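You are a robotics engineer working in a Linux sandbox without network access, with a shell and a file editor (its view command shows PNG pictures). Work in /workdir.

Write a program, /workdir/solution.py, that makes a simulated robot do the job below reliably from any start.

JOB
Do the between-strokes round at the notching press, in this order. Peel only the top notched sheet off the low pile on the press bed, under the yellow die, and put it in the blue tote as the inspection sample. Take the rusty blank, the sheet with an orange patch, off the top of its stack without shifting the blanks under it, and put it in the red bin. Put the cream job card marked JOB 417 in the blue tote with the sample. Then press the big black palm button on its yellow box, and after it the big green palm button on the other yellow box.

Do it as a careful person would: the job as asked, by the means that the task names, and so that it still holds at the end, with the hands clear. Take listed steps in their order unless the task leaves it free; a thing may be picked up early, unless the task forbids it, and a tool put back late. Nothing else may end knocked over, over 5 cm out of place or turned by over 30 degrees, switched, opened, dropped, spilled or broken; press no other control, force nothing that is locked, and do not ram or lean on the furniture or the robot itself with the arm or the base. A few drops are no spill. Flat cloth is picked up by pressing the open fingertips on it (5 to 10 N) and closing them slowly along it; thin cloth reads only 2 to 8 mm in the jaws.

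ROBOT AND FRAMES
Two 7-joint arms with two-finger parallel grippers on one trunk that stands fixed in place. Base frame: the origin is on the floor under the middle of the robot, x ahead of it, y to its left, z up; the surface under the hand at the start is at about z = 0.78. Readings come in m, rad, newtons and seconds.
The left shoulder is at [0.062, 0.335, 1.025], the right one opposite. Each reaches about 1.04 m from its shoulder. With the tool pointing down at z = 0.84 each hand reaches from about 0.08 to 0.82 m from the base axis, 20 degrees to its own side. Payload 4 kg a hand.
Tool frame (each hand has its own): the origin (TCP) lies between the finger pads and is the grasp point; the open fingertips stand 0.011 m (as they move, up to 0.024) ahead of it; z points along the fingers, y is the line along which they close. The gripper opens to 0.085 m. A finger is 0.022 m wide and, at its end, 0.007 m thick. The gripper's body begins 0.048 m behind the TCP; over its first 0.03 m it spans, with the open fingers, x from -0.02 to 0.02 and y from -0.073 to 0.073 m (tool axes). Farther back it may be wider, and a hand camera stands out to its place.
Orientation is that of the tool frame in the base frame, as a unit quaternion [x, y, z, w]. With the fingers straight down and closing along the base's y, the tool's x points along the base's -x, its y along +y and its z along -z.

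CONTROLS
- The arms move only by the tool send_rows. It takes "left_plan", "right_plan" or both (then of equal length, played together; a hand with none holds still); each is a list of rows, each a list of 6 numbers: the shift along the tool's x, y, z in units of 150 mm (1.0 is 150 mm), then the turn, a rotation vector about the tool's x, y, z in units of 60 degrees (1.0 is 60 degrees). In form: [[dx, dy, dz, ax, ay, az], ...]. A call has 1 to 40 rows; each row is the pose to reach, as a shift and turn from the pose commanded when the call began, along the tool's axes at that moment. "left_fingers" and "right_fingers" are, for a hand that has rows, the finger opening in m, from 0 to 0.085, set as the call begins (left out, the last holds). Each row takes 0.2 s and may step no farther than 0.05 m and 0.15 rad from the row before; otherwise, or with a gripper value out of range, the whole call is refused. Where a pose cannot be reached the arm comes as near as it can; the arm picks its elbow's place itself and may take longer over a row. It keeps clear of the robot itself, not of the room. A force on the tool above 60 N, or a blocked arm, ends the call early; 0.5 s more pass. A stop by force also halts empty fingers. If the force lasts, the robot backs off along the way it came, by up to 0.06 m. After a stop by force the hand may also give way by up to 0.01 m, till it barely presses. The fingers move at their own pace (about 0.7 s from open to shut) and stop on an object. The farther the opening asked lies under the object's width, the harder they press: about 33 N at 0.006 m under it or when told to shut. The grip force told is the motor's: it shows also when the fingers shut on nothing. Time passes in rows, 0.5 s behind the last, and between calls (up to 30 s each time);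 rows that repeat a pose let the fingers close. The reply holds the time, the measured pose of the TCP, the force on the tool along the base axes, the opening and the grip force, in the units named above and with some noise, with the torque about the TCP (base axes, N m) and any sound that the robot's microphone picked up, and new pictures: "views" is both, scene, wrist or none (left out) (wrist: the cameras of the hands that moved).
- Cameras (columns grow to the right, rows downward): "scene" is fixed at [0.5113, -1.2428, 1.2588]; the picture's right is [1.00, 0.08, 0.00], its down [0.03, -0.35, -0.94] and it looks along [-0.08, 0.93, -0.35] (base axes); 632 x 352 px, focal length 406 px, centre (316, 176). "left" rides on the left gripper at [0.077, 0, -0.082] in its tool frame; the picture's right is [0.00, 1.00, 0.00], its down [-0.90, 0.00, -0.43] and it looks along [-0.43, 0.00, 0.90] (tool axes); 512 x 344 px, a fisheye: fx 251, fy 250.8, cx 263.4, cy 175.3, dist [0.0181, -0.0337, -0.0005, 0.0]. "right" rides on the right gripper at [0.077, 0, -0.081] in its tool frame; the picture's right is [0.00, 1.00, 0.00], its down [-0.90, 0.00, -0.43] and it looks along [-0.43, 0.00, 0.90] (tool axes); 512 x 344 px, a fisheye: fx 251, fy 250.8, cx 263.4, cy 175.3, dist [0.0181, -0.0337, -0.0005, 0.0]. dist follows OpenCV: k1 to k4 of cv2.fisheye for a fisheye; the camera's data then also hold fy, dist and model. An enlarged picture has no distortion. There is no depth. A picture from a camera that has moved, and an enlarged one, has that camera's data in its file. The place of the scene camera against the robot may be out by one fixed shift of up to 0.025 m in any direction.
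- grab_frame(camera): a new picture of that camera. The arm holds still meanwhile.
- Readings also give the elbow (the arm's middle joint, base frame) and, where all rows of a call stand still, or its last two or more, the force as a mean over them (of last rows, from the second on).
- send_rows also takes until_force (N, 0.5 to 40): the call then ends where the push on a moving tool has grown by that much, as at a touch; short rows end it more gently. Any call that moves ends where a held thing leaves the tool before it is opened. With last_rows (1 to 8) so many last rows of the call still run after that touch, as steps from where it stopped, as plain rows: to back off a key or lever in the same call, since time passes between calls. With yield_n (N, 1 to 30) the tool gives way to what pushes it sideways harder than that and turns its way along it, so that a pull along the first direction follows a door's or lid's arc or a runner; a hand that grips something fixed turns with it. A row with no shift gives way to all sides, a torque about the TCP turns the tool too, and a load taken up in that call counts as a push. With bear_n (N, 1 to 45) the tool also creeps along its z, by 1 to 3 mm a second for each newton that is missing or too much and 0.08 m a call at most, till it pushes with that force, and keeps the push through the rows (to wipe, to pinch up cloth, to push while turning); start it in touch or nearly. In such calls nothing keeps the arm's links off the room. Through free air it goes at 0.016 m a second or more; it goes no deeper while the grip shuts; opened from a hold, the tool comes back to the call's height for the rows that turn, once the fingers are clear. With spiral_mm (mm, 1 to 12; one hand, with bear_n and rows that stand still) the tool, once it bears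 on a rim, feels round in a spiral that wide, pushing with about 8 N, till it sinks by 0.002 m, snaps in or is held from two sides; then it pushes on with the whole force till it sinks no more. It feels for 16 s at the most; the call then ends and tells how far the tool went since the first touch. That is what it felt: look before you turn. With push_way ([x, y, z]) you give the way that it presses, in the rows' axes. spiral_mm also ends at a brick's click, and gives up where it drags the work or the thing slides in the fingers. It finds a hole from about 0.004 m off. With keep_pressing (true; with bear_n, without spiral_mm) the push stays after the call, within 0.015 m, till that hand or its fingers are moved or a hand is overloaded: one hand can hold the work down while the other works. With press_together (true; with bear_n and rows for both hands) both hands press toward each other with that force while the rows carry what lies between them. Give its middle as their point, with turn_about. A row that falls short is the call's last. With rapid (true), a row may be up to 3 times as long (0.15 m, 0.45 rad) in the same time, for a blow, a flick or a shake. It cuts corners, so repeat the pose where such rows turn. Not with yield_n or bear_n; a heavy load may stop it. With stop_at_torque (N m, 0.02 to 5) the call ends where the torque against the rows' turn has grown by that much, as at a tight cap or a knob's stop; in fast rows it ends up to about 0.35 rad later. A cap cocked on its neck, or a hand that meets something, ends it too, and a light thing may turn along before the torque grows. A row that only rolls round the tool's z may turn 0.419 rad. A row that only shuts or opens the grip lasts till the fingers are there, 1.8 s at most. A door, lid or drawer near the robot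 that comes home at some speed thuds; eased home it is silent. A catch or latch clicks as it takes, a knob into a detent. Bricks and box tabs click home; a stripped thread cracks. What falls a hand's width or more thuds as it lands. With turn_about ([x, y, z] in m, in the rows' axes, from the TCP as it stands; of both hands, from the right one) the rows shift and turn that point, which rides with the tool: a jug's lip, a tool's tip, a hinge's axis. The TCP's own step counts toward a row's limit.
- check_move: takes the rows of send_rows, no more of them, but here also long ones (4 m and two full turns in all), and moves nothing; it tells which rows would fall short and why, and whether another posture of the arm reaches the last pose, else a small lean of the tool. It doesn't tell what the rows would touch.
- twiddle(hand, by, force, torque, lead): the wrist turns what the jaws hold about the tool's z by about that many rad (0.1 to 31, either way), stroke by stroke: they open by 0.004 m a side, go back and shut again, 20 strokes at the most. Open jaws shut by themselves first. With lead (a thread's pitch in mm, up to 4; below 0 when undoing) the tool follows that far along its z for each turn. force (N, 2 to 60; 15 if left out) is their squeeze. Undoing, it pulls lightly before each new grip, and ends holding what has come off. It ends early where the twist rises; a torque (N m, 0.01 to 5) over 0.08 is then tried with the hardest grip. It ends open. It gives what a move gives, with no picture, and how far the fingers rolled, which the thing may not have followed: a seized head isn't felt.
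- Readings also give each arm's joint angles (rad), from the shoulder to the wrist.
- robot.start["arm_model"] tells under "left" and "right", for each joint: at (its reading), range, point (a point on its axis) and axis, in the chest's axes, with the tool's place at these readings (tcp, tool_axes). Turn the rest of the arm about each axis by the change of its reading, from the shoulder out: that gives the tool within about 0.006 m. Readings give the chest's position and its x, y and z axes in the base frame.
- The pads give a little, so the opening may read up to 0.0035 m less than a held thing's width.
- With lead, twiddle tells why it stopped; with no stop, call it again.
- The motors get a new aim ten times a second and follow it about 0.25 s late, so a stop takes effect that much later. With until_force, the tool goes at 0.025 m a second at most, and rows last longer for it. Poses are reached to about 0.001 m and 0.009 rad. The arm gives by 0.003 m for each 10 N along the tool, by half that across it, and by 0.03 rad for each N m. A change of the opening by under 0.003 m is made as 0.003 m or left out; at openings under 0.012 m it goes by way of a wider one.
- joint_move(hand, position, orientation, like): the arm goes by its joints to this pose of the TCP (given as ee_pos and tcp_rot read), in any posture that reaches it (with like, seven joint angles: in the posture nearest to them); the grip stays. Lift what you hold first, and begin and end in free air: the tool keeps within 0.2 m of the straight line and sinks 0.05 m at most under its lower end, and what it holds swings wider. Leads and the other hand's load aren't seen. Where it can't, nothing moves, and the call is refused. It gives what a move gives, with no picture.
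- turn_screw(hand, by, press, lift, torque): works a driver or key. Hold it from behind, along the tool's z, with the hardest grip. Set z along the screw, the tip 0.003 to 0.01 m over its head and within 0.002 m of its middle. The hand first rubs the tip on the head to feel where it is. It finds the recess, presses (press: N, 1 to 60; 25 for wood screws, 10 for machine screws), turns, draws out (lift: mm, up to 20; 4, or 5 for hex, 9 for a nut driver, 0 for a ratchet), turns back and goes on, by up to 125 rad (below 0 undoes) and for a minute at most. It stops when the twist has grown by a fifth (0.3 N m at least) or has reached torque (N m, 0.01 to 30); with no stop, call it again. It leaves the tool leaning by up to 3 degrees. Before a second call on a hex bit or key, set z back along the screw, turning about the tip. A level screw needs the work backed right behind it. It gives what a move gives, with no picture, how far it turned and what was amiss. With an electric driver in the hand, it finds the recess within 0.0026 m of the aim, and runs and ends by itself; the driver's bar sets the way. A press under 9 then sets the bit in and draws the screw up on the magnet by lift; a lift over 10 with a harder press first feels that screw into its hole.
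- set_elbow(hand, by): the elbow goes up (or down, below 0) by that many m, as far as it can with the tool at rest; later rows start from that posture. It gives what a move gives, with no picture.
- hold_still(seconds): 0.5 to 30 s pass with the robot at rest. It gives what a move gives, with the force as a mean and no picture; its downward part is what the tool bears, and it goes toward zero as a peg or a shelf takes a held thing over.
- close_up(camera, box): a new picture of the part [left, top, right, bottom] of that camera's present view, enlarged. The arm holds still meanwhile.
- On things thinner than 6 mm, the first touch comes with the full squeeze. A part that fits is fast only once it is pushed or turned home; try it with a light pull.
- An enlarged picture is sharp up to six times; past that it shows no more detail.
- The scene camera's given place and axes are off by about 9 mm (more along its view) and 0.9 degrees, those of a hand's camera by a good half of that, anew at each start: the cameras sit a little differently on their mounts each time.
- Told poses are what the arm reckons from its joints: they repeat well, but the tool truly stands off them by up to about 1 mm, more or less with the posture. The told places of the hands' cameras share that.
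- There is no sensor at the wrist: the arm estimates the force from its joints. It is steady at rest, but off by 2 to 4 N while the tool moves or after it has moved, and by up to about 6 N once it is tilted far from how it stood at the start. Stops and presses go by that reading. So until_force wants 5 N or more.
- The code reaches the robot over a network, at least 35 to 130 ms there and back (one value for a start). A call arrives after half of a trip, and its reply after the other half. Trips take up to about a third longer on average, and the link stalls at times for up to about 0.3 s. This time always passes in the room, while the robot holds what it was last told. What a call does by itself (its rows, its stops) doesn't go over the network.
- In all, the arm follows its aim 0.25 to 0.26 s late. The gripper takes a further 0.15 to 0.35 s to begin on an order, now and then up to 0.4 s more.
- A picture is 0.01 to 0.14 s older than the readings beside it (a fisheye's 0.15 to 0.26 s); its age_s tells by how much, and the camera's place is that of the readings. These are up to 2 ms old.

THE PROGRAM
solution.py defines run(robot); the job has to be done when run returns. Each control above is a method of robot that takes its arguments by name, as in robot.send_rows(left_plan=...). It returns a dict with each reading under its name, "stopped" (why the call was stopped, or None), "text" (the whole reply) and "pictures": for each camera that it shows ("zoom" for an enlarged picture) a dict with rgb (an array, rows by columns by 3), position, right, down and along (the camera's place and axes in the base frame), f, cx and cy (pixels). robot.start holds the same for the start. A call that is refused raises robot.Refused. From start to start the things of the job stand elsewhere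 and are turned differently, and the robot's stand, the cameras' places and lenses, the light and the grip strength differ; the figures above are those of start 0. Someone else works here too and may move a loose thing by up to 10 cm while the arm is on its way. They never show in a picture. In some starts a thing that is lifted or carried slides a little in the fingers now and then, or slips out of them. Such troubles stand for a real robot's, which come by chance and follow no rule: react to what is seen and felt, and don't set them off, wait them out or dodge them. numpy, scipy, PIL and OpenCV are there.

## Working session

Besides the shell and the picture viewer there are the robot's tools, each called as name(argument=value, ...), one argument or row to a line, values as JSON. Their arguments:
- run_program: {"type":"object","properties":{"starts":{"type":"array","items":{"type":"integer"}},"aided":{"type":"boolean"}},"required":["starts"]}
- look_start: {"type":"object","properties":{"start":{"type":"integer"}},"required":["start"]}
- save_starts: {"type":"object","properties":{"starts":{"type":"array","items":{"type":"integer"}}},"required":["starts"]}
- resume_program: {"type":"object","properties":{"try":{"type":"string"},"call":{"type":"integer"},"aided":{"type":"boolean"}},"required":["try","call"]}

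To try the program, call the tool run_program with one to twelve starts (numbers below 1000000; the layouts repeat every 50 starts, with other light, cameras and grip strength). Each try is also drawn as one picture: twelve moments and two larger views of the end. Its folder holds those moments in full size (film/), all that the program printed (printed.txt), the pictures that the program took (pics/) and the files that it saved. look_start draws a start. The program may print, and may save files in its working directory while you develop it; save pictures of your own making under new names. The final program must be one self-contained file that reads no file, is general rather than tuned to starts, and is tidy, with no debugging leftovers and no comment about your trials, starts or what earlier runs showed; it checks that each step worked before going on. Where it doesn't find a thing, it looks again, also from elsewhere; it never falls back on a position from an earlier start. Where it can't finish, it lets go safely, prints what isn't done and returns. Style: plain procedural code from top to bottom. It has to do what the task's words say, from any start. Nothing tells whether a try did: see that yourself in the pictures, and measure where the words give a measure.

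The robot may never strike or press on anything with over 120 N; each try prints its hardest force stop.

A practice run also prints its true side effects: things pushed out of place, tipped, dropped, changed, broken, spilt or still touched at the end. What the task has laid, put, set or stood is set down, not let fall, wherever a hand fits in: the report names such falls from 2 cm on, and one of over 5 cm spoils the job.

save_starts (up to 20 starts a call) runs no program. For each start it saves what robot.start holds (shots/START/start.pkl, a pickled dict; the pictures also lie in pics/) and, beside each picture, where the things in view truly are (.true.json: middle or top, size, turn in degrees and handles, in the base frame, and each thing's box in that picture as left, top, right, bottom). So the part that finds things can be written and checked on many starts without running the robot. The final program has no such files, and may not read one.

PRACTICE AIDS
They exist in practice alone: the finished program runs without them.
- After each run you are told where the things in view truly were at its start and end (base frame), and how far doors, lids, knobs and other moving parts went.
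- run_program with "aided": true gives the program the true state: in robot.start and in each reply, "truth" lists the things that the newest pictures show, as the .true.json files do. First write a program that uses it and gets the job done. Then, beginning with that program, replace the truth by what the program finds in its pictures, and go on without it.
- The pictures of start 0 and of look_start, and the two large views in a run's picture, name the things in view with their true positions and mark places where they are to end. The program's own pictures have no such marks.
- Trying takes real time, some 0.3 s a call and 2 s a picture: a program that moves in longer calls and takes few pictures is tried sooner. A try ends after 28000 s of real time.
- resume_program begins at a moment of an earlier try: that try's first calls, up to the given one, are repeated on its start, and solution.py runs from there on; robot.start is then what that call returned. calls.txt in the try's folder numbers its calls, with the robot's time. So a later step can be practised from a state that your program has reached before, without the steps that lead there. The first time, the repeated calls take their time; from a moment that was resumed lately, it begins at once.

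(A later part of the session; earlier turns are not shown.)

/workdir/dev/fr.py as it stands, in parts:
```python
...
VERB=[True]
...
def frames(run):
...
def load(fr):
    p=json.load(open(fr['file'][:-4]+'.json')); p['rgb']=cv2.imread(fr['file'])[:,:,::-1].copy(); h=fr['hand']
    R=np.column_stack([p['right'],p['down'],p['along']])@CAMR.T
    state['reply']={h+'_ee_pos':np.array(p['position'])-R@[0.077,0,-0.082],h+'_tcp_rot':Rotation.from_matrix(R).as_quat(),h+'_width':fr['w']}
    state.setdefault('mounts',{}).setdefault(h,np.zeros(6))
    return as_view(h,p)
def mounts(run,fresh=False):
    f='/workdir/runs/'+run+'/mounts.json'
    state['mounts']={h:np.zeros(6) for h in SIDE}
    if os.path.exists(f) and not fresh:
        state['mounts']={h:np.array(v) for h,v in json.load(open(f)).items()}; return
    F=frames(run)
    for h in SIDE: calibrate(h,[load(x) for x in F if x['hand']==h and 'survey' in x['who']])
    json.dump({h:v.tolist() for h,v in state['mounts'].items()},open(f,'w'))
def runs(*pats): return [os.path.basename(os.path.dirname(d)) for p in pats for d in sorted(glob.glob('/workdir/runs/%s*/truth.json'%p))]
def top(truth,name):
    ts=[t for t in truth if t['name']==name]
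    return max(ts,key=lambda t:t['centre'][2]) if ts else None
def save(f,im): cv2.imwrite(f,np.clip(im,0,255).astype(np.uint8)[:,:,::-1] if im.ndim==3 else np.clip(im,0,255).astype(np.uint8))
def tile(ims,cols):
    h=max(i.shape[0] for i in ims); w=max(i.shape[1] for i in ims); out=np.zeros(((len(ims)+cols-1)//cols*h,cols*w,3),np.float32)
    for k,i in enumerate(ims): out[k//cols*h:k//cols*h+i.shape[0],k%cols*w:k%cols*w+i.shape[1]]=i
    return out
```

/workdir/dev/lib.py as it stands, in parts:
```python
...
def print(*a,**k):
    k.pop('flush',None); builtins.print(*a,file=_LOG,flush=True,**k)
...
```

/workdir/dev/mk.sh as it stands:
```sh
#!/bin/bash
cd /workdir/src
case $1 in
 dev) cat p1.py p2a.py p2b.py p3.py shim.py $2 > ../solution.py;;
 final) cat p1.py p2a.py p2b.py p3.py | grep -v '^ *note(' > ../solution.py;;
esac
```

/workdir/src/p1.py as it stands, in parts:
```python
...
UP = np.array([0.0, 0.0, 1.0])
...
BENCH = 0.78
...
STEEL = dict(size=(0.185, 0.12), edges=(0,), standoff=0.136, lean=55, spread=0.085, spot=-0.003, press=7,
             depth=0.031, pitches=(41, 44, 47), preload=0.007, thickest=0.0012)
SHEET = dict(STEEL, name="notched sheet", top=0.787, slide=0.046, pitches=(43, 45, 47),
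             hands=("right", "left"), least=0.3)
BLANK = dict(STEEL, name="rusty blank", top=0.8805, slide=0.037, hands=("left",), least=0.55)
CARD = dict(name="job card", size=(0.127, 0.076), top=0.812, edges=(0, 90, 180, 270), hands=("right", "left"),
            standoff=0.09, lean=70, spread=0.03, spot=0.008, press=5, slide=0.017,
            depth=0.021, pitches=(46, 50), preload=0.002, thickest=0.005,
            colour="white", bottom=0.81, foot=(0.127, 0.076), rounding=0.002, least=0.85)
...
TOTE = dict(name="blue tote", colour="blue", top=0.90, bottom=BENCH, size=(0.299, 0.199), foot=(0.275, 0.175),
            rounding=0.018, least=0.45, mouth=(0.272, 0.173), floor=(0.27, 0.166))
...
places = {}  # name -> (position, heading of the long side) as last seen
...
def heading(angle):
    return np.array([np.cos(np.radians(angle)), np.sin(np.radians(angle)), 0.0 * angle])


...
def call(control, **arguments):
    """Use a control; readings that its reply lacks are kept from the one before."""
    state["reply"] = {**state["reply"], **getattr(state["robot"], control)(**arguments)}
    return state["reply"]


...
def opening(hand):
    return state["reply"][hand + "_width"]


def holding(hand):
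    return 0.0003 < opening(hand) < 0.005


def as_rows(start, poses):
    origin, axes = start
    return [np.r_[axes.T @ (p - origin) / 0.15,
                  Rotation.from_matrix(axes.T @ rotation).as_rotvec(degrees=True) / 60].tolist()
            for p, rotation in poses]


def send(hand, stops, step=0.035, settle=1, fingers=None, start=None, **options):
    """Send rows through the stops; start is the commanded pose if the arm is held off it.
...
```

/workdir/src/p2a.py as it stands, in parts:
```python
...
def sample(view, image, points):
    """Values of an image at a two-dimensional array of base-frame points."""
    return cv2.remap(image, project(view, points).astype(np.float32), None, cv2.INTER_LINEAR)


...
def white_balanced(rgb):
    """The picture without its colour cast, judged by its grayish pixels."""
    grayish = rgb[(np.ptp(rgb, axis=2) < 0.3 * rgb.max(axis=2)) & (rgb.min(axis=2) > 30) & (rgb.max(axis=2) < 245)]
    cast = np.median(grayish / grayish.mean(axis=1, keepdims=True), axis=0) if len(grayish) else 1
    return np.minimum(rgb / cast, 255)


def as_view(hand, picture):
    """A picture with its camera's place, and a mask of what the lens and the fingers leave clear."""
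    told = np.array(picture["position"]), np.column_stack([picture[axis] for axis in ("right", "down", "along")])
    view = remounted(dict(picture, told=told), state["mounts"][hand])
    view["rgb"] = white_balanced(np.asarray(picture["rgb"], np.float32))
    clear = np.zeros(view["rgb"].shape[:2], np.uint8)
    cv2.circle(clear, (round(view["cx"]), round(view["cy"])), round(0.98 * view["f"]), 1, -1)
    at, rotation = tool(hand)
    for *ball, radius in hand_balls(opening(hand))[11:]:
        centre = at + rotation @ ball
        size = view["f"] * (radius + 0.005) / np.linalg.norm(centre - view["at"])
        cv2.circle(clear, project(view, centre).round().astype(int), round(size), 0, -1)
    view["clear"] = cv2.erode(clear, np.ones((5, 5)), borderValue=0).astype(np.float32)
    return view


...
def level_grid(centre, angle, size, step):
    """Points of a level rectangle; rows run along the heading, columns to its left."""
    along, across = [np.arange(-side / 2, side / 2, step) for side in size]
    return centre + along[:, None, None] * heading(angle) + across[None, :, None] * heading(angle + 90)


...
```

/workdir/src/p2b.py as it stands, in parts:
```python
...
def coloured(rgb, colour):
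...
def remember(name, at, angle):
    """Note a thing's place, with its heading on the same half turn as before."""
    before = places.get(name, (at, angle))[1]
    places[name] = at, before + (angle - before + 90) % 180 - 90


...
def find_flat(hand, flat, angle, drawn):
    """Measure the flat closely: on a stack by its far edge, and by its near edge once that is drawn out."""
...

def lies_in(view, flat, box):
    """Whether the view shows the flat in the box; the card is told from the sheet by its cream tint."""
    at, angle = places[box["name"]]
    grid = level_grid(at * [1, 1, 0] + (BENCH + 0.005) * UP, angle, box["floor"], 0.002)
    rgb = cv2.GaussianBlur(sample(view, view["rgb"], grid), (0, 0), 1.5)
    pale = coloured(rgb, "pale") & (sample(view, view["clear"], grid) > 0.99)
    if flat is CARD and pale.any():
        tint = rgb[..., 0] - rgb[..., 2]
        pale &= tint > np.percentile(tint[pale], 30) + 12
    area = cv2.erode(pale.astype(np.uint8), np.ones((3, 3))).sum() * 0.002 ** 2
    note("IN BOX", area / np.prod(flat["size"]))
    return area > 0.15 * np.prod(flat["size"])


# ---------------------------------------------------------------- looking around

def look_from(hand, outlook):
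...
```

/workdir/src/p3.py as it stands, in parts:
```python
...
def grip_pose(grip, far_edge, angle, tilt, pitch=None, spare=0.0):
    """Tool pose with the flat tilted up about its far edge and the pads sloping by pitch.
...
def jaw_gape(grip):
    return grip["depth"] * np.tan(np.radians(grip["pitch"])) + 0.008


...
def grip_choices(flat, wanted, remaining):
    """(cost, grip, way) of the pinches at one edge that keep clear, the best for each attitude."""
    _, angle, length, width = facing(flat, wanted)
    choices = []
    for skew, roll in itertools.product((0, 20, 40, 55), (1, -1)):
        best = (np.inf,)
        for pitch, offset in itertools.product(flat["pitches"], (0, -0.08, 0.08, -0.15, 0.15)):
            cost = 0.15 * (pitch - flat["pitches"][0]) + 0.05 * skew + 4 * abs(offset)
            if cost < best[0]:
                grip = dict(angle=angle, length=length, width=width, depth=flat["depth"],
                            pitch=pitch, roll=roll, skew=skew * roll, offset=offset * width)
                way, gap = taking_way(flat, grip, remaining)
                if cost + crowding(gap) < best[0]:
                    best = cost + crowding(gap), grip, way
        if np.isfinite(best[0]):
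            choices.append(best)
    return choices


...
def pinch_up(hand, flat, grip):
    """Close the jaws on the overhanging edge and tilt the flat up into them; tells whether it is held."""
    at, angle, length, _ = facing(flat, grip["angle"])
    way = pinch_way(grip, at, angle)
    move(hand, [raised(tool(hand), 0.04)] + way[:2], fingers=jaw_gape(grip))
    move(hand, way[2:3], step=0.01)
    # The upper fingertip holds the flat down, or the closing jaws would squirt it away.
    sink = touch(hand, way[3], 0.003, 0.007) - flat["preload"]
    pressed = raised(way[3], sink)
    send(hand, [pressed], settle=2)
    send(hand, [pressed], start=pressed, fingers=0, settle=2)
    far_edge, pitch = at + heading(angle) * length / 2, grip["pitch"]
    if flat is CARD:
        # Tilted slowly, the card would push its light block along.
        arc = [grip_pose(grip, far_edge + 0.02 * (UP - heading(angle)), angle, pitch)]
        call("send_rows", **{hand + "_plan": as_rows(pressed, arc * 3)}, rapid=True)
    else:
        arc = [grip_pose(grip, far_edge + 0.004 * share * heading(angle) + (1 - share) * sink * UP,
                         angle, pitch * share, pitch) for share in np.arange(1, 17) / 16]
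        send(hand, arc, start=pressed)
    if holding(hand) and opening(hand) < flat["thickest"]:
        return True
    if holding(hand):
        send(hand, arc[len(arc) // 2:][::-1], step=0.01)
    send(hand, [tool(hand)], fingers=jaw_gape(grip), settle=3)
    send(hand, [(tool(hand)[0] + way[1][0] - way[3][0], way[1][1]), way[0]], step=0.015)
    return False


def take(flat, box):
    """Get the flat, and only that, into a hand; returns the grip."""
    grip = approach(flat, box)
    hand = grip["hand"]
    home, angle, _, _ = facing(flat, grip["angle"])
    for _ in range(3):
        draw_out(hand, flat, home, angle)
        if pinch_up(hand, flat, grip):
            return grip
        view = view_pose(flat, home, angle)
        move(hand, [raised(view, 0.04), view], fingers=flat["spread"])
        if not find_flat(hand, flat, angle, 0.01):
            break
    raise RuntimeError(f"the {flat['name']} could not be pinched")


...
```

```bash
cd /workdir; python3 - <<'EOF'
p='src/p1.py'; s=open(p).read()
s=s.replace("depth=0.031, pitches=(41, 44, 47), preload=0.007,","depth=0.033, pitches=(37, 40, 43, 45, 47), preload=0.007,")
s=s.replace('''SHEET = dict(STEEL, name="notched sheet", top=0.787, slide=0.046, pitches=(43, 45, 47),
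             hands=("right", "left"), least=0.3)''','''SHEET = dict(STEEL, name="notched sheet", top=0.787, slide=0.045, hands=("right", "left"), least=0.3)''')
open(p,'w').write(s)
p='src/p3.py'; s=open(p).read()
old=s[s.index('    send(hand, [pressed], start=pressed, fingers=0, settle=2)\n'):s.index('    if holding(hand) and opening(hand) < flat["thickest"]:')]
new='''    far_edge, pitch = at + heading(angle) * length / 2, grip["pitch"]
    if flat is CARD:
        # Tilted slowly, the card would push its light block along.
        send(hand, [pressed], start=pressed, fingers=0, settle=2)
        arc = [grip_pose(grip, far_edge + 0.02 * (UP - heading(angle)), angle, pitch)]
        call("send_rows", **{hand + "_plan": as_rows(pressed, arc * 3)}, rapid=True)
    else:
        send(hand, [pressed], start=pressed, fingers=jaw_gape(grip) - 0.012, settle=2)
        arc = [grip_pose(grip, far_edge + 0.004 * share * heading(angle) + (1 - share) * sink * UP,
                         angle, pitch * share, pitch) for share in np.arange(1, 17) / 16]
        send(hand, arc, start=pressed, fingers=0)
'''
s=s.replace(old,new)
s=s.replace('''        if not find_flat(hand, flat, angle, 0.01):
            break
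''','''        # It may still overhang, or have slid back to where it lay.
        if not find_flat(hand, flat, angle, 0.01) or (home - places[flat["name"]][0]) @ heading(angle) < 0.022:
            remember(flat["name"], home, places[flat["name"]][1])
            if not find_flat(hand, flat, angle, 0):
                break
''')
s=s.replace("itertools.product(flat[\"pitches\"], (0, -0.08, 0.08, -0.15, 0.15))","itertools.product(flat[\"pitches\"], (0, -0.1, 0.1, -0.2, 0.2))")
s=s.replace("cost = 0.15 * (pitch - flat[\"pitches\"][0]) + 0.05 * skew","cost = 0.03 * (pitch - flat[\"pitches\"][0]) ** 2 + 0.05 * skew")
open(p,'w').write(s)
EOF
cat > /tmp/i.py <<'EOF'
exec(open('/workdir/dev/fr.py').read())
VERB[0]=False
ims=[]
for r in runs('035','034_start161'):
    F=frames(r); F=[f for f in F if f['who'][:2]==['look','transfer']][2:]
    for f in F: ims.append(cv2.imread(f['file'])[:,:,::-1].astype(np.float32)); print(f['file'])
save('/tmp/m.png',tile(ims,3))
EOF
python3 /tmp/i.py
```

```text
/workdir/runs/035_start102/pics/220_right.png
/workdir/runs/035_start102/pics/223_right.png
/workdir/runs/035_start102/pics/227_right.png
/workdir/runs/035_start200/pics/194_right.png
/workdir/runs/035_start201/pics/187_right.png
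/workdir/runs/035_start201/pics/190_right.png
/workdir/runs/035_start203/pics/206_right.png
/workdir/runs/034_start161/pics/200_right.png
```

View /tmp/m.png

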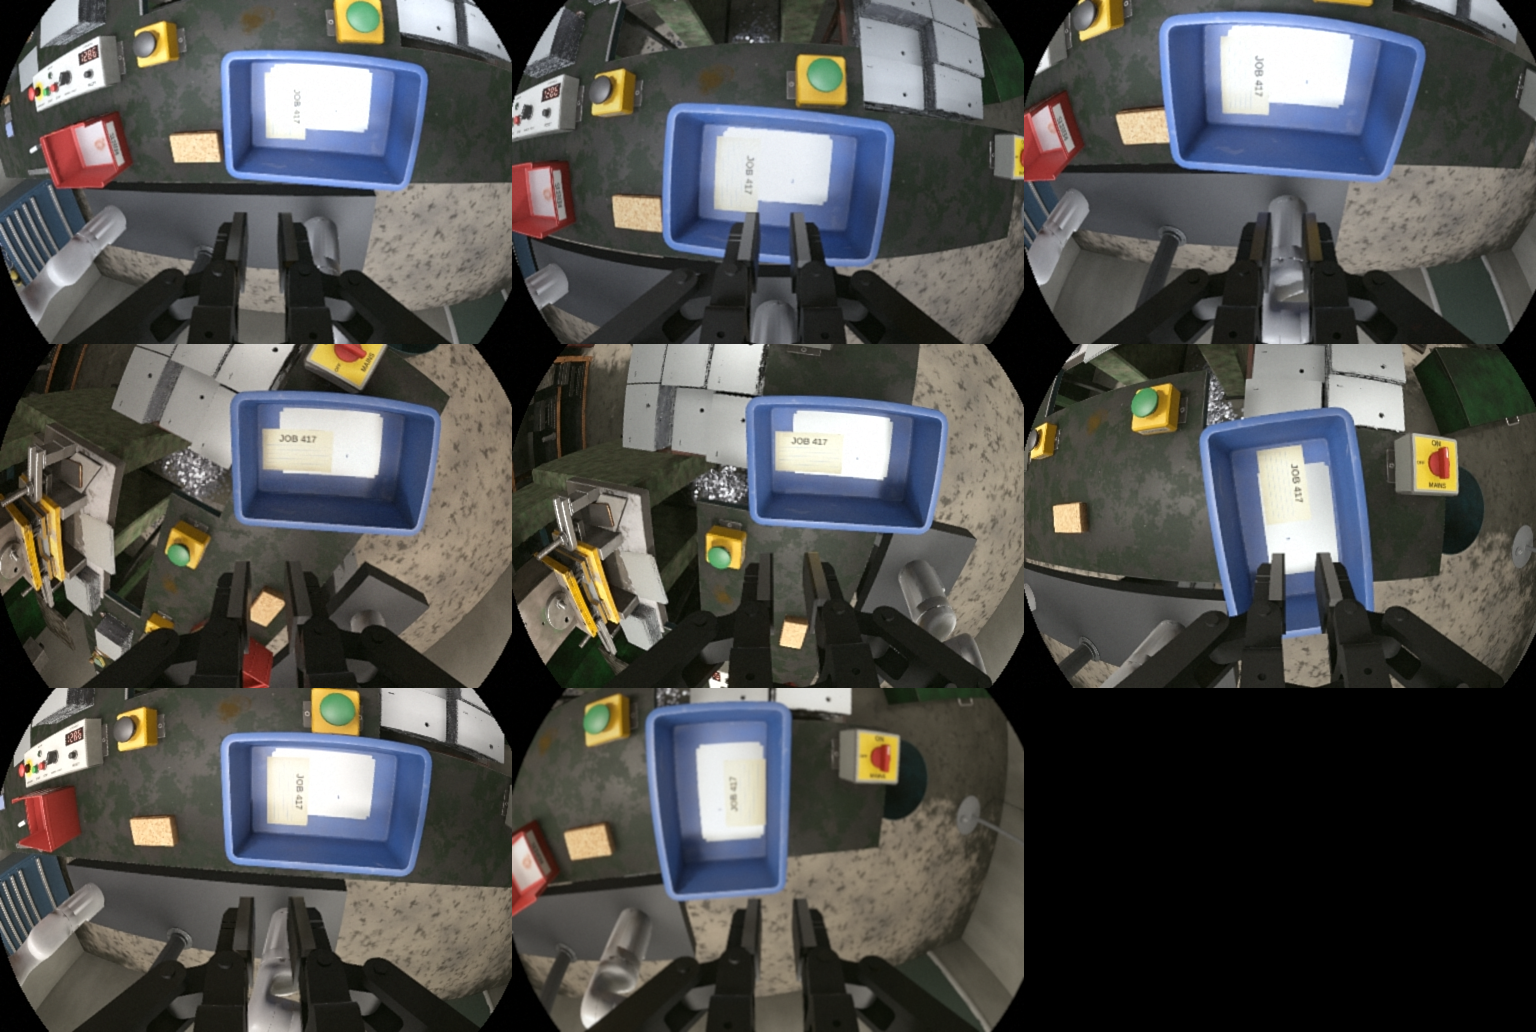

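```bash
cd /workdir; cat > /tmp/i.py <<'EOF'
exec(open('/workdir/dev/fr.py').read())
VERB[0]=False
for r in runs('035','034_start161'):
    mounts(r); F0=frames(r); F=[f for f in F0 if f['who'][:2]==['look','transfer']]
    if not F: continue
    t=top([t for f in F0 for t in f['truth']],'dispatch tote'); out=[]
    H=[f for f in F0 if f['who'][:2]==['look','hover']]
    for k,f in enumerate(F):
        if k==1: continue
        v=load(f); raw=cv2.imread(f['file'])[:,:,::-1].astype(np.float32)
        grid=level_grid(np.array([*t['centre'][:2],BENCH+0.005]),t['yaw'],TOTE['floor'],0.002)
        rgb=cv2.GaussianBlur(sample(v,v['rgb'],grid),(0,0),1.5); R=cv2.GaussianBlur(sample(v,raw,grid),(0,0),1.5)
        pale=coloured(rgb,'pale')&(sample(v,v['clear'],grid)>0.99)
        pale=cv2.erode(pale.astype(np.uint8),np.ones((5,5)))>0
        tint=R[...,0]-R[...,2]; ref=np.percentile(tint[pale],30)
        a=[(pale&(tint>ref+d)).sum()*4e-6/np.prod(CARD['size']) for d in (6,9,12)]
        g=sample(v,raw.mean(2),grid); ink=cv2.morphologyEx(g,cv2.MORPH_BLACKHAT,np.ones((7,7)))
        out.append('%s %.2f %.2f %.2f ink %d'%('S' if k==0 else 'C',*a,(pale&(ink>25)).sum()))
    print(r[-3:],' | '.join(out))
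EOF
python3 /tmp/i.py
```

```text
102 S 0.85 0.38 0.00 ink 140 | C 0.06 0.02 0.00 ink 182 | C 0.64 0.32 0.17 ink 246 | C 0.14 0.06 0.01 ink 245
200 S 0.00 0.00 0.00 ink 4 | C 1.04 1.02 0.99 ink 156
201 S 0.00 0.00 0.00 ink 6 | C 1.01 0.97 0.95 ink 156 | C 1.02 1.01 0.97 ink 156
203 S 0.00 0.00 0.00 ink 93 | C 0.97 0.86 0.66 ink 214
161 S 0.14 0.01 0.00 ink 60 | C 1.07 1.01 0.97 ink 123
```

```bash
cd /workdir; python3 - <<'EOF'
p='src/p2a.py'; s=open(p).read()
s=s.replace('''    view["rgb"] = white_balanced(np.asarray(picture["rgb"], np.float32))
''','''    view["raw"] = np.asarray(picture["rgb"], np.float32)
    view["rgb"] = white_balanced(view["raw"])
''')
open(p,'w').write(s)
p='src/p2b.py'; s=open(p).read()
old=s[s.index('def lies_in('):s.index('# ---------------------------------------------------------------- looking around')]
new='''def lies_in(view, flat, box):
    """Whether the view shows the flat in the box; the card is told from the sheet by its tint and print."""
    at, angle = places[box["name"]]
    grid = level_grid(at * [1, 1, 0] + (BENCH + 0.005) * UP, angle, box["floor"], 0.002)
    pale = coloured(cv2.GaussianBlur(sample(view, view["rgb"], grid), (0, 0), 1.5), "pale")
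    pale = cv2.erode((pale & (sample(view, view["clear"], grid) > 0.99)).astype(np.uint8), np.ones((5, 5))) > 0
    if flat is CARD and pale.any():
        raw = sample(view, view["raw"], grid)
        tint = cv2.GaussianBlur(raw[..., 0] - raw[..., 2], (0, 0), 1.5)
        ink = cv2.morphologyEx(raw.mean(axis=2), cv2.MORPH_BLACKHAT, np.ones((7, 7))) * pale
        pale &= (tint > np.percentile(tint[pale], 30) + 9) | (cv2.dilate(ink, np.ones((5, 5))) > 30)
    note("IN BOX", pale.sum() * 0.002 ** 2 / np.prod(flat["size"]))
    return pale.sum() * 0.002 ** 2 > 0.18 * np.prod(flat["size"])


'''
s=s.replace(old,new)
open(p,'w').write(s)
EOF
cat > /tmp/i.py <<'EOF'
exec(open('/workdir/dev/fr.py').read())
for r in runs(*sys.argv[1:]):
    VERB[0]=False; mounts(r); F0=frames(r); F=[f for f in F0 if f['who'][:2]==['look','transfer']]
    if not F: continue
    t=top([t for f in F0 for t in f['truth']],'dispatch tote'); places['blue tote']=np.array(t['centre']),t['yaw']; out=[]
    note=lambda *a: out.append('%.2f'%a[1])
    for k,f in enumerate(F):
        if k!=1: lies_in(load(f),CARD,TOTE)
    print(r[-3:],out)
EOF
python3 /tmp/i.py 035 034_start161; dev/mk.sh dev
```

```text
102 ['0.51', '0.26', '0.55', '0.34']
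200 ['0.01', '1.03']
201 ['0.01', '0.98', '1.01']
203 ['0.09', '0.94']
161 ['0.06', '1.02']
```

run_program(
  starts=[188,191,204,205,206,207,209,210],
  aided=true,
)

```text
start 188: the program ran to its end; ended at 459 s after 240 calls; force stops 0; side effects: none; picture: runs/040_start188/film.png
truly, at the start (base frame, m): notched sheet middle [0.819, -0.103, 0.787], turned -77.0 degrees; dispatch tote middle [0.367, -0.309, 0.84], turned 71.0 degrees; rusty blank middle [0.702, 0.334, 0.88], turned -90.0 degrees; reject bin middle [0.285, 0.346, 0.842], turned 178.0 degrees; job card middle [0.3, 0.076, 0.811], turned -90.0 degrees; black palm button middle [0.535, 0.08, 0.849], slid to -0.0 (shut 0.0, open 0.006); green palm button middle [0.535, -0.3, 0.849], slid to -0.0 (shut 0.0, open 0.006); counter reset button middle [0.515, 0.255, 0.852], slid to -0.0 (shut 0.0, open 0.005); sanding block middle [0.3, 0.076, 0.795], turned -90.0 degrees; mode selector middle [0.53, 0.35, 0.854], turned to 0.0 degrees (shut 0.0, open 60.0)
truly, at the end (base frame, m): notched sheet middle [0.384, -0.315, 0.784], turned -109.0 degrees; dispatch tote middle [0.367, -0.309, 0.84], turned 71.0 degrees; rusty blank middle [0.282, 0.346, 0.784], turned 88.0 degrees; reject bin middle [0.285, 0.346, 0.843], turned 178.0 degrees; job card middle [0.3, -0.015, 0.801], turned -90.0 degrees; black palm button middle [0.535, 0.08, 0.849], slid to -0.0 (shut 0.0, open 0.006); green palm button middle [0.535, -0.3, 0.849], slid to -0.0 (shut 0.0, open 0.006); sanding block middle [0.3, 0.067, 0.795], turned -90.0 degrees; big spanner middle [0.255, 0.774, 0.785], turned -88.0 degrees; marker pen middle [0.35, 0.75, 0.789], turned -82.0 degrees; emergency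 stop knob middle [0.535, 0.53, 0.869], slid to 0.0 (shut 0.0, open 0.008); counter reset button middle [0.515, 0.255, 0.852], slid to -0.0 (shut 0.0, open 0.005)
truly, parts that move: black palm button slides from 0 (shut) to 6 (open) mm: -0 at the start, -0 to -0 on the way, -0 at the end; green palm button slides from 0 (shut) to 6 (open) mm: -0 at the start, -0 to -0 on the way, -0 at the end; counter reset button slides from 0 (shut) to 5 (open) mm: -0 at the start, -0 to -0 on the way, -0 at the end; mode selector turns from 0 (shut) to 60 (open) degrees: 0 at the start, 0 to 0 on the way, 0 at the end; stop button slides from 0 (shut) to 5 (open) mm: -0 at the start, -0 to -0 on the way, -0 at the end; start button slides from 0 (shut) to 5 (open) mm: -0 at the start, -0 to -0 on the way, -0 at the end; emergency stop knob slides from 0 (shut) to 8 (open) mm: 0 at the start, 0 to 0 on the way, 0 at the end; mains isolator turns from 0 (shut) to 90 (open) degrees: 90 at the start, 90 to 90 on the way, 90 at the end
Stopped: the job card would not slide. Not done: the job card into the blue tote; pressing the black palm button; pressing the green palm button.

start 191: the program ran to its end; ended at 411 s after 211 calls; force stops 0; side effects: none; picture: runs/040_start191/film.png
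truly, at the start (base frame, m): notched sheet middle [0.819, -0.103, 0.787], turned -77.0 degrees; dispatch tote middle [0.461, -0.138, 0.84], turned 180.0 degrees; rusty blank middle [0.702, 0.334, 0.88], turned -90.0 degrees; reject bin middle [0.353, 0.472, 0.842], turned 90.0 degrees; job card middle [0.3, 0.054, 0.811], turned -90.0 degrees; black palm button middle [0.535, 0.08, 0.849], slid to -0.0 (shut 0.0, open 0.006); green palm button middle [0.535, -0.3, 0.849], slid to -0.0 (shut 0.0, open 0.006); counter reset button middle [0.515, 0.255, 0.852], slid to -0.0 (shut 0.0, open 0.005); mode selector middle [0.53, 0.35, 0.854], turned to 0.0 degrees (shut 0.0, open 60.0); stop button middle [0.52, 0.415, 0.852], slid to -0.0 (shut 0.0, open 0.005); start button middle [0.52, 0.465, 0.852], slid to -0.0 (shut 0.0, open 0.005); mains isolator middle [0.43, -0.78, 0.863], turned to 90.0 degrees (shut 0.0, open 90.0); sanding block middle [0.3, 0.054, 0.795], turned -90.0 degrees; emergency stop knob middle [0.535, 0.53, 0.869], slid to 0.0 (shut 0.0, open 0.008); steel blank middle [0.702, 0.334, 0.879], turned -91.0 degrees; steel blank middle [0.702, 0.334, 0.879], turned -91.0 degrees
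truly, at the end (base frame, m): notched sheet middle [0.493, -0.159, 0.784], turned 180.0 degrees; dispatch tote middle [0.461, -0.138, 0.84], turned 180.0 degrees; rusty blank middle [0.352, 0.475, 0.784], turned -1.0 degrees; reject bin middle [0.353, 0.472, 0.843], turned 90.0 degrees; job card middle [0.478, -0.183, 0.786], turned 0.0 degrees; black palm button middle [0.535, 0.08, 0.849], slid to -0.0 (shut 0.0, open 0.006); green palm button middle [0.535, -0.3, 0.849], slid to -0.0 (shut 0.0, open 0.006); big spanner middle [0.255, 0.774, 0.785], turned -88.0 degrees; shank nut middle [0.939, -0.149, 1.039], turned to 0.0 degrees (shut 0.0, open 360.0); emergency stop knob middle [0.535, 0.53, 0.869], slid to 0.0 (shut 0.0, open 0.008)
truly, parts that move: black palm button slides from 0 (shut) to 6 (open) mm: -0 at the start, -0 to 6 on the way, -0 at the end; green palm button slides from 0 (shut) to 6 (open) mm: -0 at the start, -0 to 6 on the way, -0 at the end; counter reset button slides from 0 (shut) to 5 (open) mm: -0 at the start, -0 to -0 on the way, -0 at the end; mode selector turns from 0 (shut) to 60 (open) degrees: 0 at the start, 0 to 0 on the way, 0 at the end; stop button slides from 0 (shut) to 5 (open) mm: -0 at the start, -0 to -0 on the way, -0 at the end; start button slides from 0 (shut) to 5 (open) mm: -0 at the start, -0 to -0 on the way, -0 at the end; mains isolator turns from 0 (shut) to 90 (open) degrees: 90 at the start, 90 to 90 on the way, 90 at the end; emergency stop knob slides from 0 (shut) to 8 (open) mm: 0 at the start, 0 to 0 on the way, 0 at the end
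The round is done.

start 204: the program ran to its end; ended at 391 s after 196 calls; force stops 0; side effects: none; picture: runs/040_start204/film.png
truly, at the start (base frame, m): notched sheet middle [0.819, -0.203, 0.787], turned -77.0 degrees; dispatch tote middle [0.382, -0.675, 0.84], turned -178.0 degrees; rusty blank middle [0.702, 0.234, 0.88], turned -90.0 degrees; reject bin middle [0.318, 0.041, 0.843], turned -155.0 degrees; job card middle [0.3, -0.219, 0.811], turned -90.0 degrees; black palm button middle [0.535, -0.02, 0.849], slid to -0.0 (shut 0.0, open 0.006); green palm button middle [0.535, -0.4, 0.849], slid to -0.0 (shut 0.0, open 0.006); sanding block middle [0.3, -0.219, 0.795], turned -90.0 degrees; counter reset button middle [0.515, 0.155, 0.852], slid to -0.0 (shut 0.0, open 0.005)
truly, at the end (base frame, m): notched sheet middle [0.386, -0.691, 0.784], turned -177.0 degrees; dispatch tote middle [0.382, -0.675, 0.84], turned -179.0 degrees; rusty blank middle [0.322, 0.044, 0.784], turned -65.0 degrees; reject bin middle [0.318, 0.041, 0.843], turned -155.0 degrees; job card middle [0.447, -0.672, 0.786], turned -179.0 degrees; black palm button middle [0.535, -0.02, 0.849], slid to -0.0 (shut 0.0, open 0.006); green palm button middle [0.535, -0.4, 0.849], slid to -0.0 (shut 0.0, open 0.006); big spanner middle [0.255, 0.674, 0.785], turned -88.0 degrees; shank nut middle [0.939, -0.249, 1.039], turned to 0.0 degrees (shut 0.0, open 360.0); sanding block middle [0.301, -0.229, 0.795], turned -92.0 degrees
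truly, parts that move: black palm button slides from 0 (shut) to 6 (open) mm: -0 at the start, -0 to 6 on the way, -0 at the end; green palm button slides from 0 (shut) to 6 (open) mm: -0 at the start, -0 to 6 on the way, -0 at the end; counter reset button slides from 0 (shut) to 5 (open) mm: -0 at the start, -0 to -0 on the way, -0 at the end; mode selector turns from 0 (shut) to 60 (open) degrees: 0 at the start, 0 to 0 on the way, 0 at the end; stop button slides from 0 (shut) to 5 (open) mm: -0 at the start, -0 to -0 on the way, -0 at the end; start button slides from 0 (shut) to 5 (open) mm: -0 at the start, -0 to -0 on the way, -0 at the end; emergency stop knob slides from 0 (shut) to 8 (open) mm: 0 at the start, 0 to 0 on the way, 0 at the end; mains isolator turns from 0 (shut) to 90 (open) degrees: 90 at the start, 90 to 90 on the way, 90 at the end
The round is done.

start 205: the program ran to its end; ended at 243 s after 117 calls; force stops 0; side effects: blank stained is still touched; picture: runs/040_start205/film.png
truly, at the start (base frame, m): notched sheet middle [0.819, -0.203, 0.787], turned -77.0 degrees; dispatch tote middle [0.364, -0.522, 0.84], turned -51.0 degrees; rusty blank middle [0.702, 0.234, 0.88], turned -90.0 degrees; reject bin middle [0.401, 0.1, 0.843], turned 0.0 degrees; job card middle [0.362, -0.14, 0.811], turned -90.0 degrees; black palm button middle [0.535, -0.02, 0.849], slid to -0.0 (shut 0.0, open 0.006); green palm button middle [0.535, -0.4, 0.849], slid to -0.0 (shut 0.0, open 0.006); counter reset button middle [0.515, 0.155, 0.852], slid to -0.0 (shut 0.0, open 0.005); mode selector middle [0.53, 0.25, 0.854], turned to 0.0 degrees (shut 0.0, open 60.0); steel blank middle [0.702, 0.234, 0.879],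 turned -91.0 degrees; steel blank middle [0.702, 0.234, 0.879], turned -91.0 degrees; steel blank middle [0.702, 0.234, 0.878], turned -91.0 degrees; steel blank middle [0.701, 0.235, 0.875], turned -92.0 degrees; steel blank middle [0.702, 0.235, 0.876], turned -91.0 degrees; steel blank middle [0.702, 0.235, 0.875], turned -91.0 degrees; strapped blank bundle middle [0.703, 0.236, 0.859], turned -92.0 degrees
truly, at the end (base frame, m): notched sheet middle [0.375, -0.511, 0.784], turned -52.0 degrees; dispatch tote middle [0.364, -0.522, 0.84], turned -51.0 degrees; rusty blank middle [0.438, 0.083, 1.083], turned -101.0 degrees; reject bin middle [0.401, 0.1, 0.843], turned 0.0 degrees; job card middle [0.362, -0.14, 0.811], turned -90.0 degrees; black palm button middle [0.535, -0.02, 0.849], slid to -0.0 (shut 0.0, open 0.006); green palm button middle [0.535, -0.4, 0.849], slid to -0.0 (shut 0.0, open 0.006); counter reset button middle [0.515, 0.155, 0.852], slid to -0.0 (shut 0.0, open 0.005); mode selector middle [0.53, 0.25, 0.854], turned to 0.0 degrees (shut 0.0, open 60.0); sanding block middle [0.362, -0.14, 0.795], turned -90.0 degrees; steel blank middle [0.701, 0.234, 0.879], turned -91.0 degrees; steel blank middle [0.701, 0.234, 0.879], turned -91.0 degrees; steel blank middle [0.701, 0.234, 0.878], turned -91.0 degrees; steel blank middle [0.701, 0.235, 0.876], turned -92.0 degrees; steel blank middle [0.701, 0.235, 0.876], turned -91.0 degrees; start button middle [0.52, 0.365, 0.852], slid to -0.0 (shut 0.0, open 0.005)
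truly, parts that move: black palm button slides from 0 (shut) to 6 (open) mm: -0 at the start, -0 to -0 on the way, -0 at the end; green palm button slides from 0 (shut) to 6 (open) mm: -0 at the start, -0 to -0 on the way, -0 at the end; counter reset button slides from 0 (shut) to 5 (open) mm: -0 at the start, -0 to -0 on the way, -0 at the end; mode selector turns from 0 (shut) to 60 (open) degrees: 0 at the start, 0 to 0 on the way, 0 at the end; stop button slides from 0 (shut) to 5 (open) mm: -0 at the start, -0 to -0 on the way, -0 at the end; start button slides from 0 (shut) to 5 (open) mm: -0 at the start, -0 to -0 on the way, -0 at the end; emergency stop knob slides from 0 (shut) to 8 (open) mm: 0 at the start, 0 to 0 on the way, 0 at the end; shank nut turns from 0 (shut) to 360 (open) degrees: 0 at the start, 0 to 0 on the way, 0 at the end
Stopped: the left hand did not arrive (stopped in row 10 (left hand): the held thing left the tool; the commanded pose is now the measured one). Not done: the rusty blank into the red bin; the job card into the blue tote; pressing the black palm button; pressing the green palm button.
The hands could not be cleared: the left arm found no way to its work.

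start 206: the program ran to its end; ended at 387 s after 190 calls; force stops 0; side effects: none; picture: runs/040_start206/film.png
truly, at the start (base frame, m): notched sheet middle [0.869, -0.003, 0.787], turned -77.0 degrees; dispatch tote middle [0.382, -0.451, 0.84], turned 90.0 degrees; rusty blank middle [0.752, 0.434, 0.88], turned -90.0 degrees; reject bin middle [0.436, 0.318, 0.843], turned -179.0 degrees; job card middle [0.35, -0.068, 0.811], turned -90.0 degrees; black palm button middle [0.585, 0.18, 0.849], slid to -0.0 (shut 0.0, open 0.006); green palm button middle [0.585, -0.2, 0.849], slid to -0.0 (shut 0.0, open 0.006); sanding block middle [0.35, -0.068, 0.795], turned -90.0 degrees; counter reset button middle [0.565, 0.355, 0.852], slid to -0.0 (shut 0.0, open 0.005)
truly, at the end (base frame, m): notched sheet middle [0.398, -0.448, 0.784], turned -91.0 degrees; dispatch tote middle [0.382, -0.451, 0.84], turned 90.0 degrees; rusty blank middle [0.441, 0.319, 0.784], turned -89.0 degrees; reject bin middle [0.436, 0.318, 0.843], turned -179.0 degrees; job card middle [0.38, -0.385, 0.786], turned -91.0 degrees; black palm button middle [0.585, 0.18, 0.849], slid to -0.0 (shut 0.0, open 0.006); green palm button middle [0.585, -0.2, 0.849], slid to -0.0 (shut 0.0, open 0.006); sanding block middle [0.35, -0.078, 0.795], turned -90.0 degrees; big spanner middle [0.305, 0.874, 0.785], turned -88.0 degrees
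truly, parts that move: black palm button slides from 0 (shut) to 6 (open) mm: -0 at the start, -0 to 6 on the way, -0 at the end; green palm button slides from 0 (shut) to 6 (open) mm: -0 at the start, -0 to 6 on the way, -0 at the end; counter reset button slides from 0 (shut) to 5 (open) mm: -0 at the start, -0 to -0 on the way, -0 at the end; mode selector turns from 0 (shut) to 60 (open) degrees: 0 at the start, 0 to 0 on the way, 0 at the end; stop button slides from 0 (shut) to 5 (open) mm: -0 at the start, -0 to -0 on the way, -0 at the end; start button slides from 0 (shut) to 5 (open) mm: -0 at the start, -0 to -0 on the way, -0 at the end; emergency stop knob slides from 0 (shut) to 8 (open) mm: 0 at the start, 0 to 0 on the way, 0 at the end; mains isolator turns from 0 (shut) to 90 (open) degrees: 90 at the start, 90 to 90 on the way, 90 at the end
The round is done.

start 207: the program ran to its end; ended at 387 s after 184 calls; force stops 0; side effects: none; picture: runs/040_start207/film.png
truly, at the start (base frame, m): notched sheet middle [0.819, -0.103, 0.787], turned -77.0 degrees; dispatch tote middle [0.328, -0.309, 0.84], turned 105.0 degrees; rusty blank middle [0.702, 0.334, 0.88], turned -90.0 degrees; reject bin middle [0.373, 0.321, 0.842], turned 170.0 degrees; job card middle [0.3, 0.019, 0.811], turned -90.0 degrees; black palm button middle [0.535, 0.08, 0.849], slid to -0.0 (shut 0.0, open 0.006); green palm button middle [0.535, -0.3, 0.849], slid to -0.0 (shut 0.0, open 0.006); sanding block middle [0.3, 0.019, 0.795], turned -90.0 degrees; counter reset button middle [0.515, 0.255, 0.852], slid to -0.0 (shut 0.0, open 0.005); mode selector middle [0.53, 0.35, 0.854], turned to 0.0 degrees (shut 0.0, open 60.0)
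truly, at the end (base frame, m): notched sheet middle [0.313, -0.316, 0.784], turned 104.0 degrees; dispatch tote middle [0.328, -0.309, 0.84], turned 105.0 degrees; rusty blank middle [0.369, 0.322, 0.784], turned -100.0 degrees; reject bin middle [0.373, 0.321, 0.843], turned 170.0 degrees; job card middle [0.317, -0.267, 0.786], turned -161.0 degrees; black palm button middle [0.535, 0.08, 0.849], slid to -0.0 (shut 0.0, open 0.006); green palm button middle [0.535, -0.3, 0.849], slid to -0.0 (shut 0.0, open 0.006); big spanner middle [0.255, 0.774, 0.785], turned -88.0 degrees; marker pen middle [0.35, 0.75, 0.789], turned -82.0 degrees; shank nut middle [0.939, -0.149, 1.039], turned to 0.0 degrees (shut 0.0, open 360.0); emergency stop knob middle [0.535, 0.53, 0.869], slid to 0.0 (shut 0.0, open 0.008)
truly, parts that move: black palm button slides from 0 (shut) to 6 (open) mm: -0 at the start, -0 to 6 on the way, -0 at the end; green palm button slides from 0 (shut) to 6 (open) mm: -0 at the start, -0 to 6 on the way, -0 at the end; counter reset button slides from 0 (shut) to 5 (open) mm: -0 at the start, -0 to -0 on the way, -0 at the end; mode selector turns from 0 (shut) to 60 (open) degrees: 0 at the start, 0 to 0 on the way, 0 at the end; stop button slides from 0 (shut) to 5 (open) mm: -0 at the start, -0 to -0 on the way, -0 at the end; emergency stop knob slides from 0 (shut) to 8 (open) mm: 0 at the start, 0 to 0 on the way, 0 at the end; start button slides from 0 (shut) to 5 (open) mm: -0 at the start, -0 to -0 on the way, -0 at the end; mains isolator turns from 0 (shut) to 90 (open) degrees: 90 at the start, 90 to 90 on the way, 90 at the end
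The round is done.

start 209: the program ran to its end; ended at 346 s after 172 calls; force stops 0; side effects: notched was dropped, not set down; job card was dropped, not set down; notched sheet was let fall 26 cm into its place; job card was let fall 18 cm into its place; picture: runs/040_start209/film.png
truly, at the start (base frame, m): notched sheet middle [0.819, -0.203, 0.787], turned -77.0 degrees; dispatch tote middle [0.33, -0.559, 0.84], turned 73.0 degrees; rusty blank middle [0.702, 0.234, 0.88], turned -90.0 degrees; reject bin middle [0.303, 0.095, 0.843], turned -150.0 degrees; job card middle [0.3, -0.213, 0.811], turned -90.0 degrees; black palm button middle [0.535, -0.02, 0.849], slid to -0.0 (shut 0.0, open 0.006); green palm button middle [0.535, -0.4, 0.849], slid to -0.0 (shut 0.0, open 0.006); counter reset button middle [0.515, 0.155, 0.852], slid to -0.0 (shut 0.0, open 0.005); mode selector middle [0.53, 0.25, 0.854], turned to 0.0 degrees (shut 0.0, open 60.0); sanding block middle [0.3, -0.213, 0.795], turned -90.0 degrees; steel blank middle [0.702, 0.234, 0.879], turned -91.0 degrees; steel blank middle [0.702, 0.234, 0.879], turned -91.0 degrees
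truly, at the end (base frame, m): notched sheet middle [0.313, -0.593, 0.784], turned -108.0 degrees; dispatch tote middle [0.33, -0.559, 0.84], turned 73.0 degrees; rusty blank middle [0.307, 0.1, 0.784], turned -60.0 degrees; reject bin middle [0.303, 0.095, 0.843], turned -150.0 degrees; job card middle [0.361, -0.481, 0.786], turned 166.0 degrees; black palm button middle [0.535, -0.02, 0.849], slid to -0.0 (shut 0.0, open 0.006); green palm button middle [0.535, -0.4, 0.849], slid to -0.0 (shut 0.0, open 0.006); big spanner middle [0.255, 0.674, 0.785], turned -88.0 degrees; marker pen middle [0.35, 0.65, 0.789], turned -82.0 degrees; shank nut middle [0.939, -0.249, 1.039], turned to 0.0 degrees (shut 0.0, open 360.0); sanding block middle [0.31, -0.213, 0.795], turned -89.0 degrees
truly, parts that move: black palm button slides from 0 (shut) to 6 (open) mm: -0 at the start, -0 to 6 on the way, -0 at the end; green palm button slides from 0 (shut) to 6 (open) mm: -0 at the start, -0 to 6 on the way, -0 at the end; counter reset button slides from 0 (shut) to 5 (open) mm: -0 at the start, -0 to -0 on the way, -0 at the end; mode selector turns from 0 (shut) to 60 (open) degrees: 0 at the start, 0 to 0 on the way, 0 at the end; stop button slides from 0 (shut) to 5 (open) mm: -0 at the start, -0 to -0 on the way, -0 at the end; start button slides from 0 (shut) to 5 (open) mm: -0 at the start, -0 to -0 on the way, -0 at the end; emergency stop knob slides from 0 (shut) to 8 (open) mm: 0 at the start, 0 to 0 on the way, 0 at the end; shank nut turns from 0 (shut) to 360 (open) degrees: 0 at the start, 0 to 0 on the way, 0 at the end
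The round is done.

start 210: the program ran to its end; ended at 416 s after 204 calls; force stops 0; side effects: none; picture: runs/040_start210/film.png
truly, at the start (base frame, m): notched sheet middle [0.819, -0.153, 0.787], turned -77.0 degrees; dispatch tote middle [0.398, -0.598, 0.84], turned 88.0 degrees; rusty blank middle [0.702, 0.284, 0.88], turned -90.0 degrees; reject bin middle [0.315, 0.138, 0.843], turned -84.0 degrees; job card middle [0.3, -0.234, 0.811], turned -90.0 degrees; black palm button middle [0.535, 0.03, 0.849], slid to -0.0 (shut 0.0, open 0.006); green palm button middle [0.535, -0.35, 0.849], slid to -0.0 (shut 0.0, open 0.006); counter reset button middle [0.515, 0.205, 0.852], slid to -0.0 (shut 0.0, open 0.005); mode selector middle [0.53, 0.3, 0.854], turned to 0.0 degrees (shut 0.0, open 60.0); stop button middle [0.52, 0.365, 0.852], slid to -0.0 (shut 0.0, open 0.005); steel blank middle [0.702, 0.284, 0.879], turned -91.0 degrees; steel blank middle [0.702, 0.284, 0.878], turned -91.0 degrees; steel blank middle [0.701, 0.285, 0.875], turned -92.0 degrees; steel blank middle [0.702, 0.285, 0.876], turned -91.0 degrees; strapped blank bundle middle [0.703, 0.286, 0.859], turned -92.0 degrees; sanding block middle [0.3, -0.234, 0.795], turned -90.0 degrees
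truly, at the end (base frame, m): notched sheet middle [0.419, -0.598, 0.784], turned -92.0 degrees; dispatch tote middle [0.398, -0.598, 0.84], turned 88.0 degrees; rusty blank middle [0.314, 0.143, 0.784], turned -174.0 degrees; reject bin middle [0.315, 0.138, 0.843], turned -84.0 degrees; job card middle [0.396, -0.663, 0.786], turned -92.0 degrees; black palm button middle [0.535, 0.03, 0.849], slid to -0.0 (shut 0.0, open 0.006); green palm button middle [0.535, -0.35, 0.849], slid to -0.0 (shut 0.0, open 0.006); big spanner middle [0.255, 0.724, 0.785], turned -88.0 degrees; marker pen middle [0.35, 0.7, 0.789], turned -82.0 degrees; sanding block middle [0.3, -0.225, 0.795], turned -89.0 degrees; shank nut middle [0.939, -0.199, 1.039], turned to 0.0 degrees (shut 0.0, open 360.0)
truly, parts that move: black palm button slides from 0 (shut) to 6 (open) mm: -0 at the start, -0 to 6 on the way, -0 at the end; green palm button slides from 0 (shut) to 6 (open) mm: -0 at the start, -0 to 6 on the way, -0 at the end; counter reset button slides from 0 (shut) to 5 (open) mm: -0 at the start, -0 to -0 on the way, -0 at the end; mode selector turns from 0 (shut) to 60 (open) degrees: 0 at the start, 0 to 0 on the way, 0 at the end; stop button slides from 0 (shut) to 5 (open) mm: -0 at the start, -0 to -0 on the way, -0 at the end; start button slides from 0 (shut) to 5 (open) mm: -0 at the start, -0 to -0 on the way, -0 at the end; emergency stop knob slides from 0 (shut) to 8 (open) mm: 0 at the start, 0 to 0 on the way, 0 at the end; mains isolator turns from 0 (shut) to 90 (open) degrees: 90 at the start, 90 to 90 on the way, 90 at the end
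The round is done.
```

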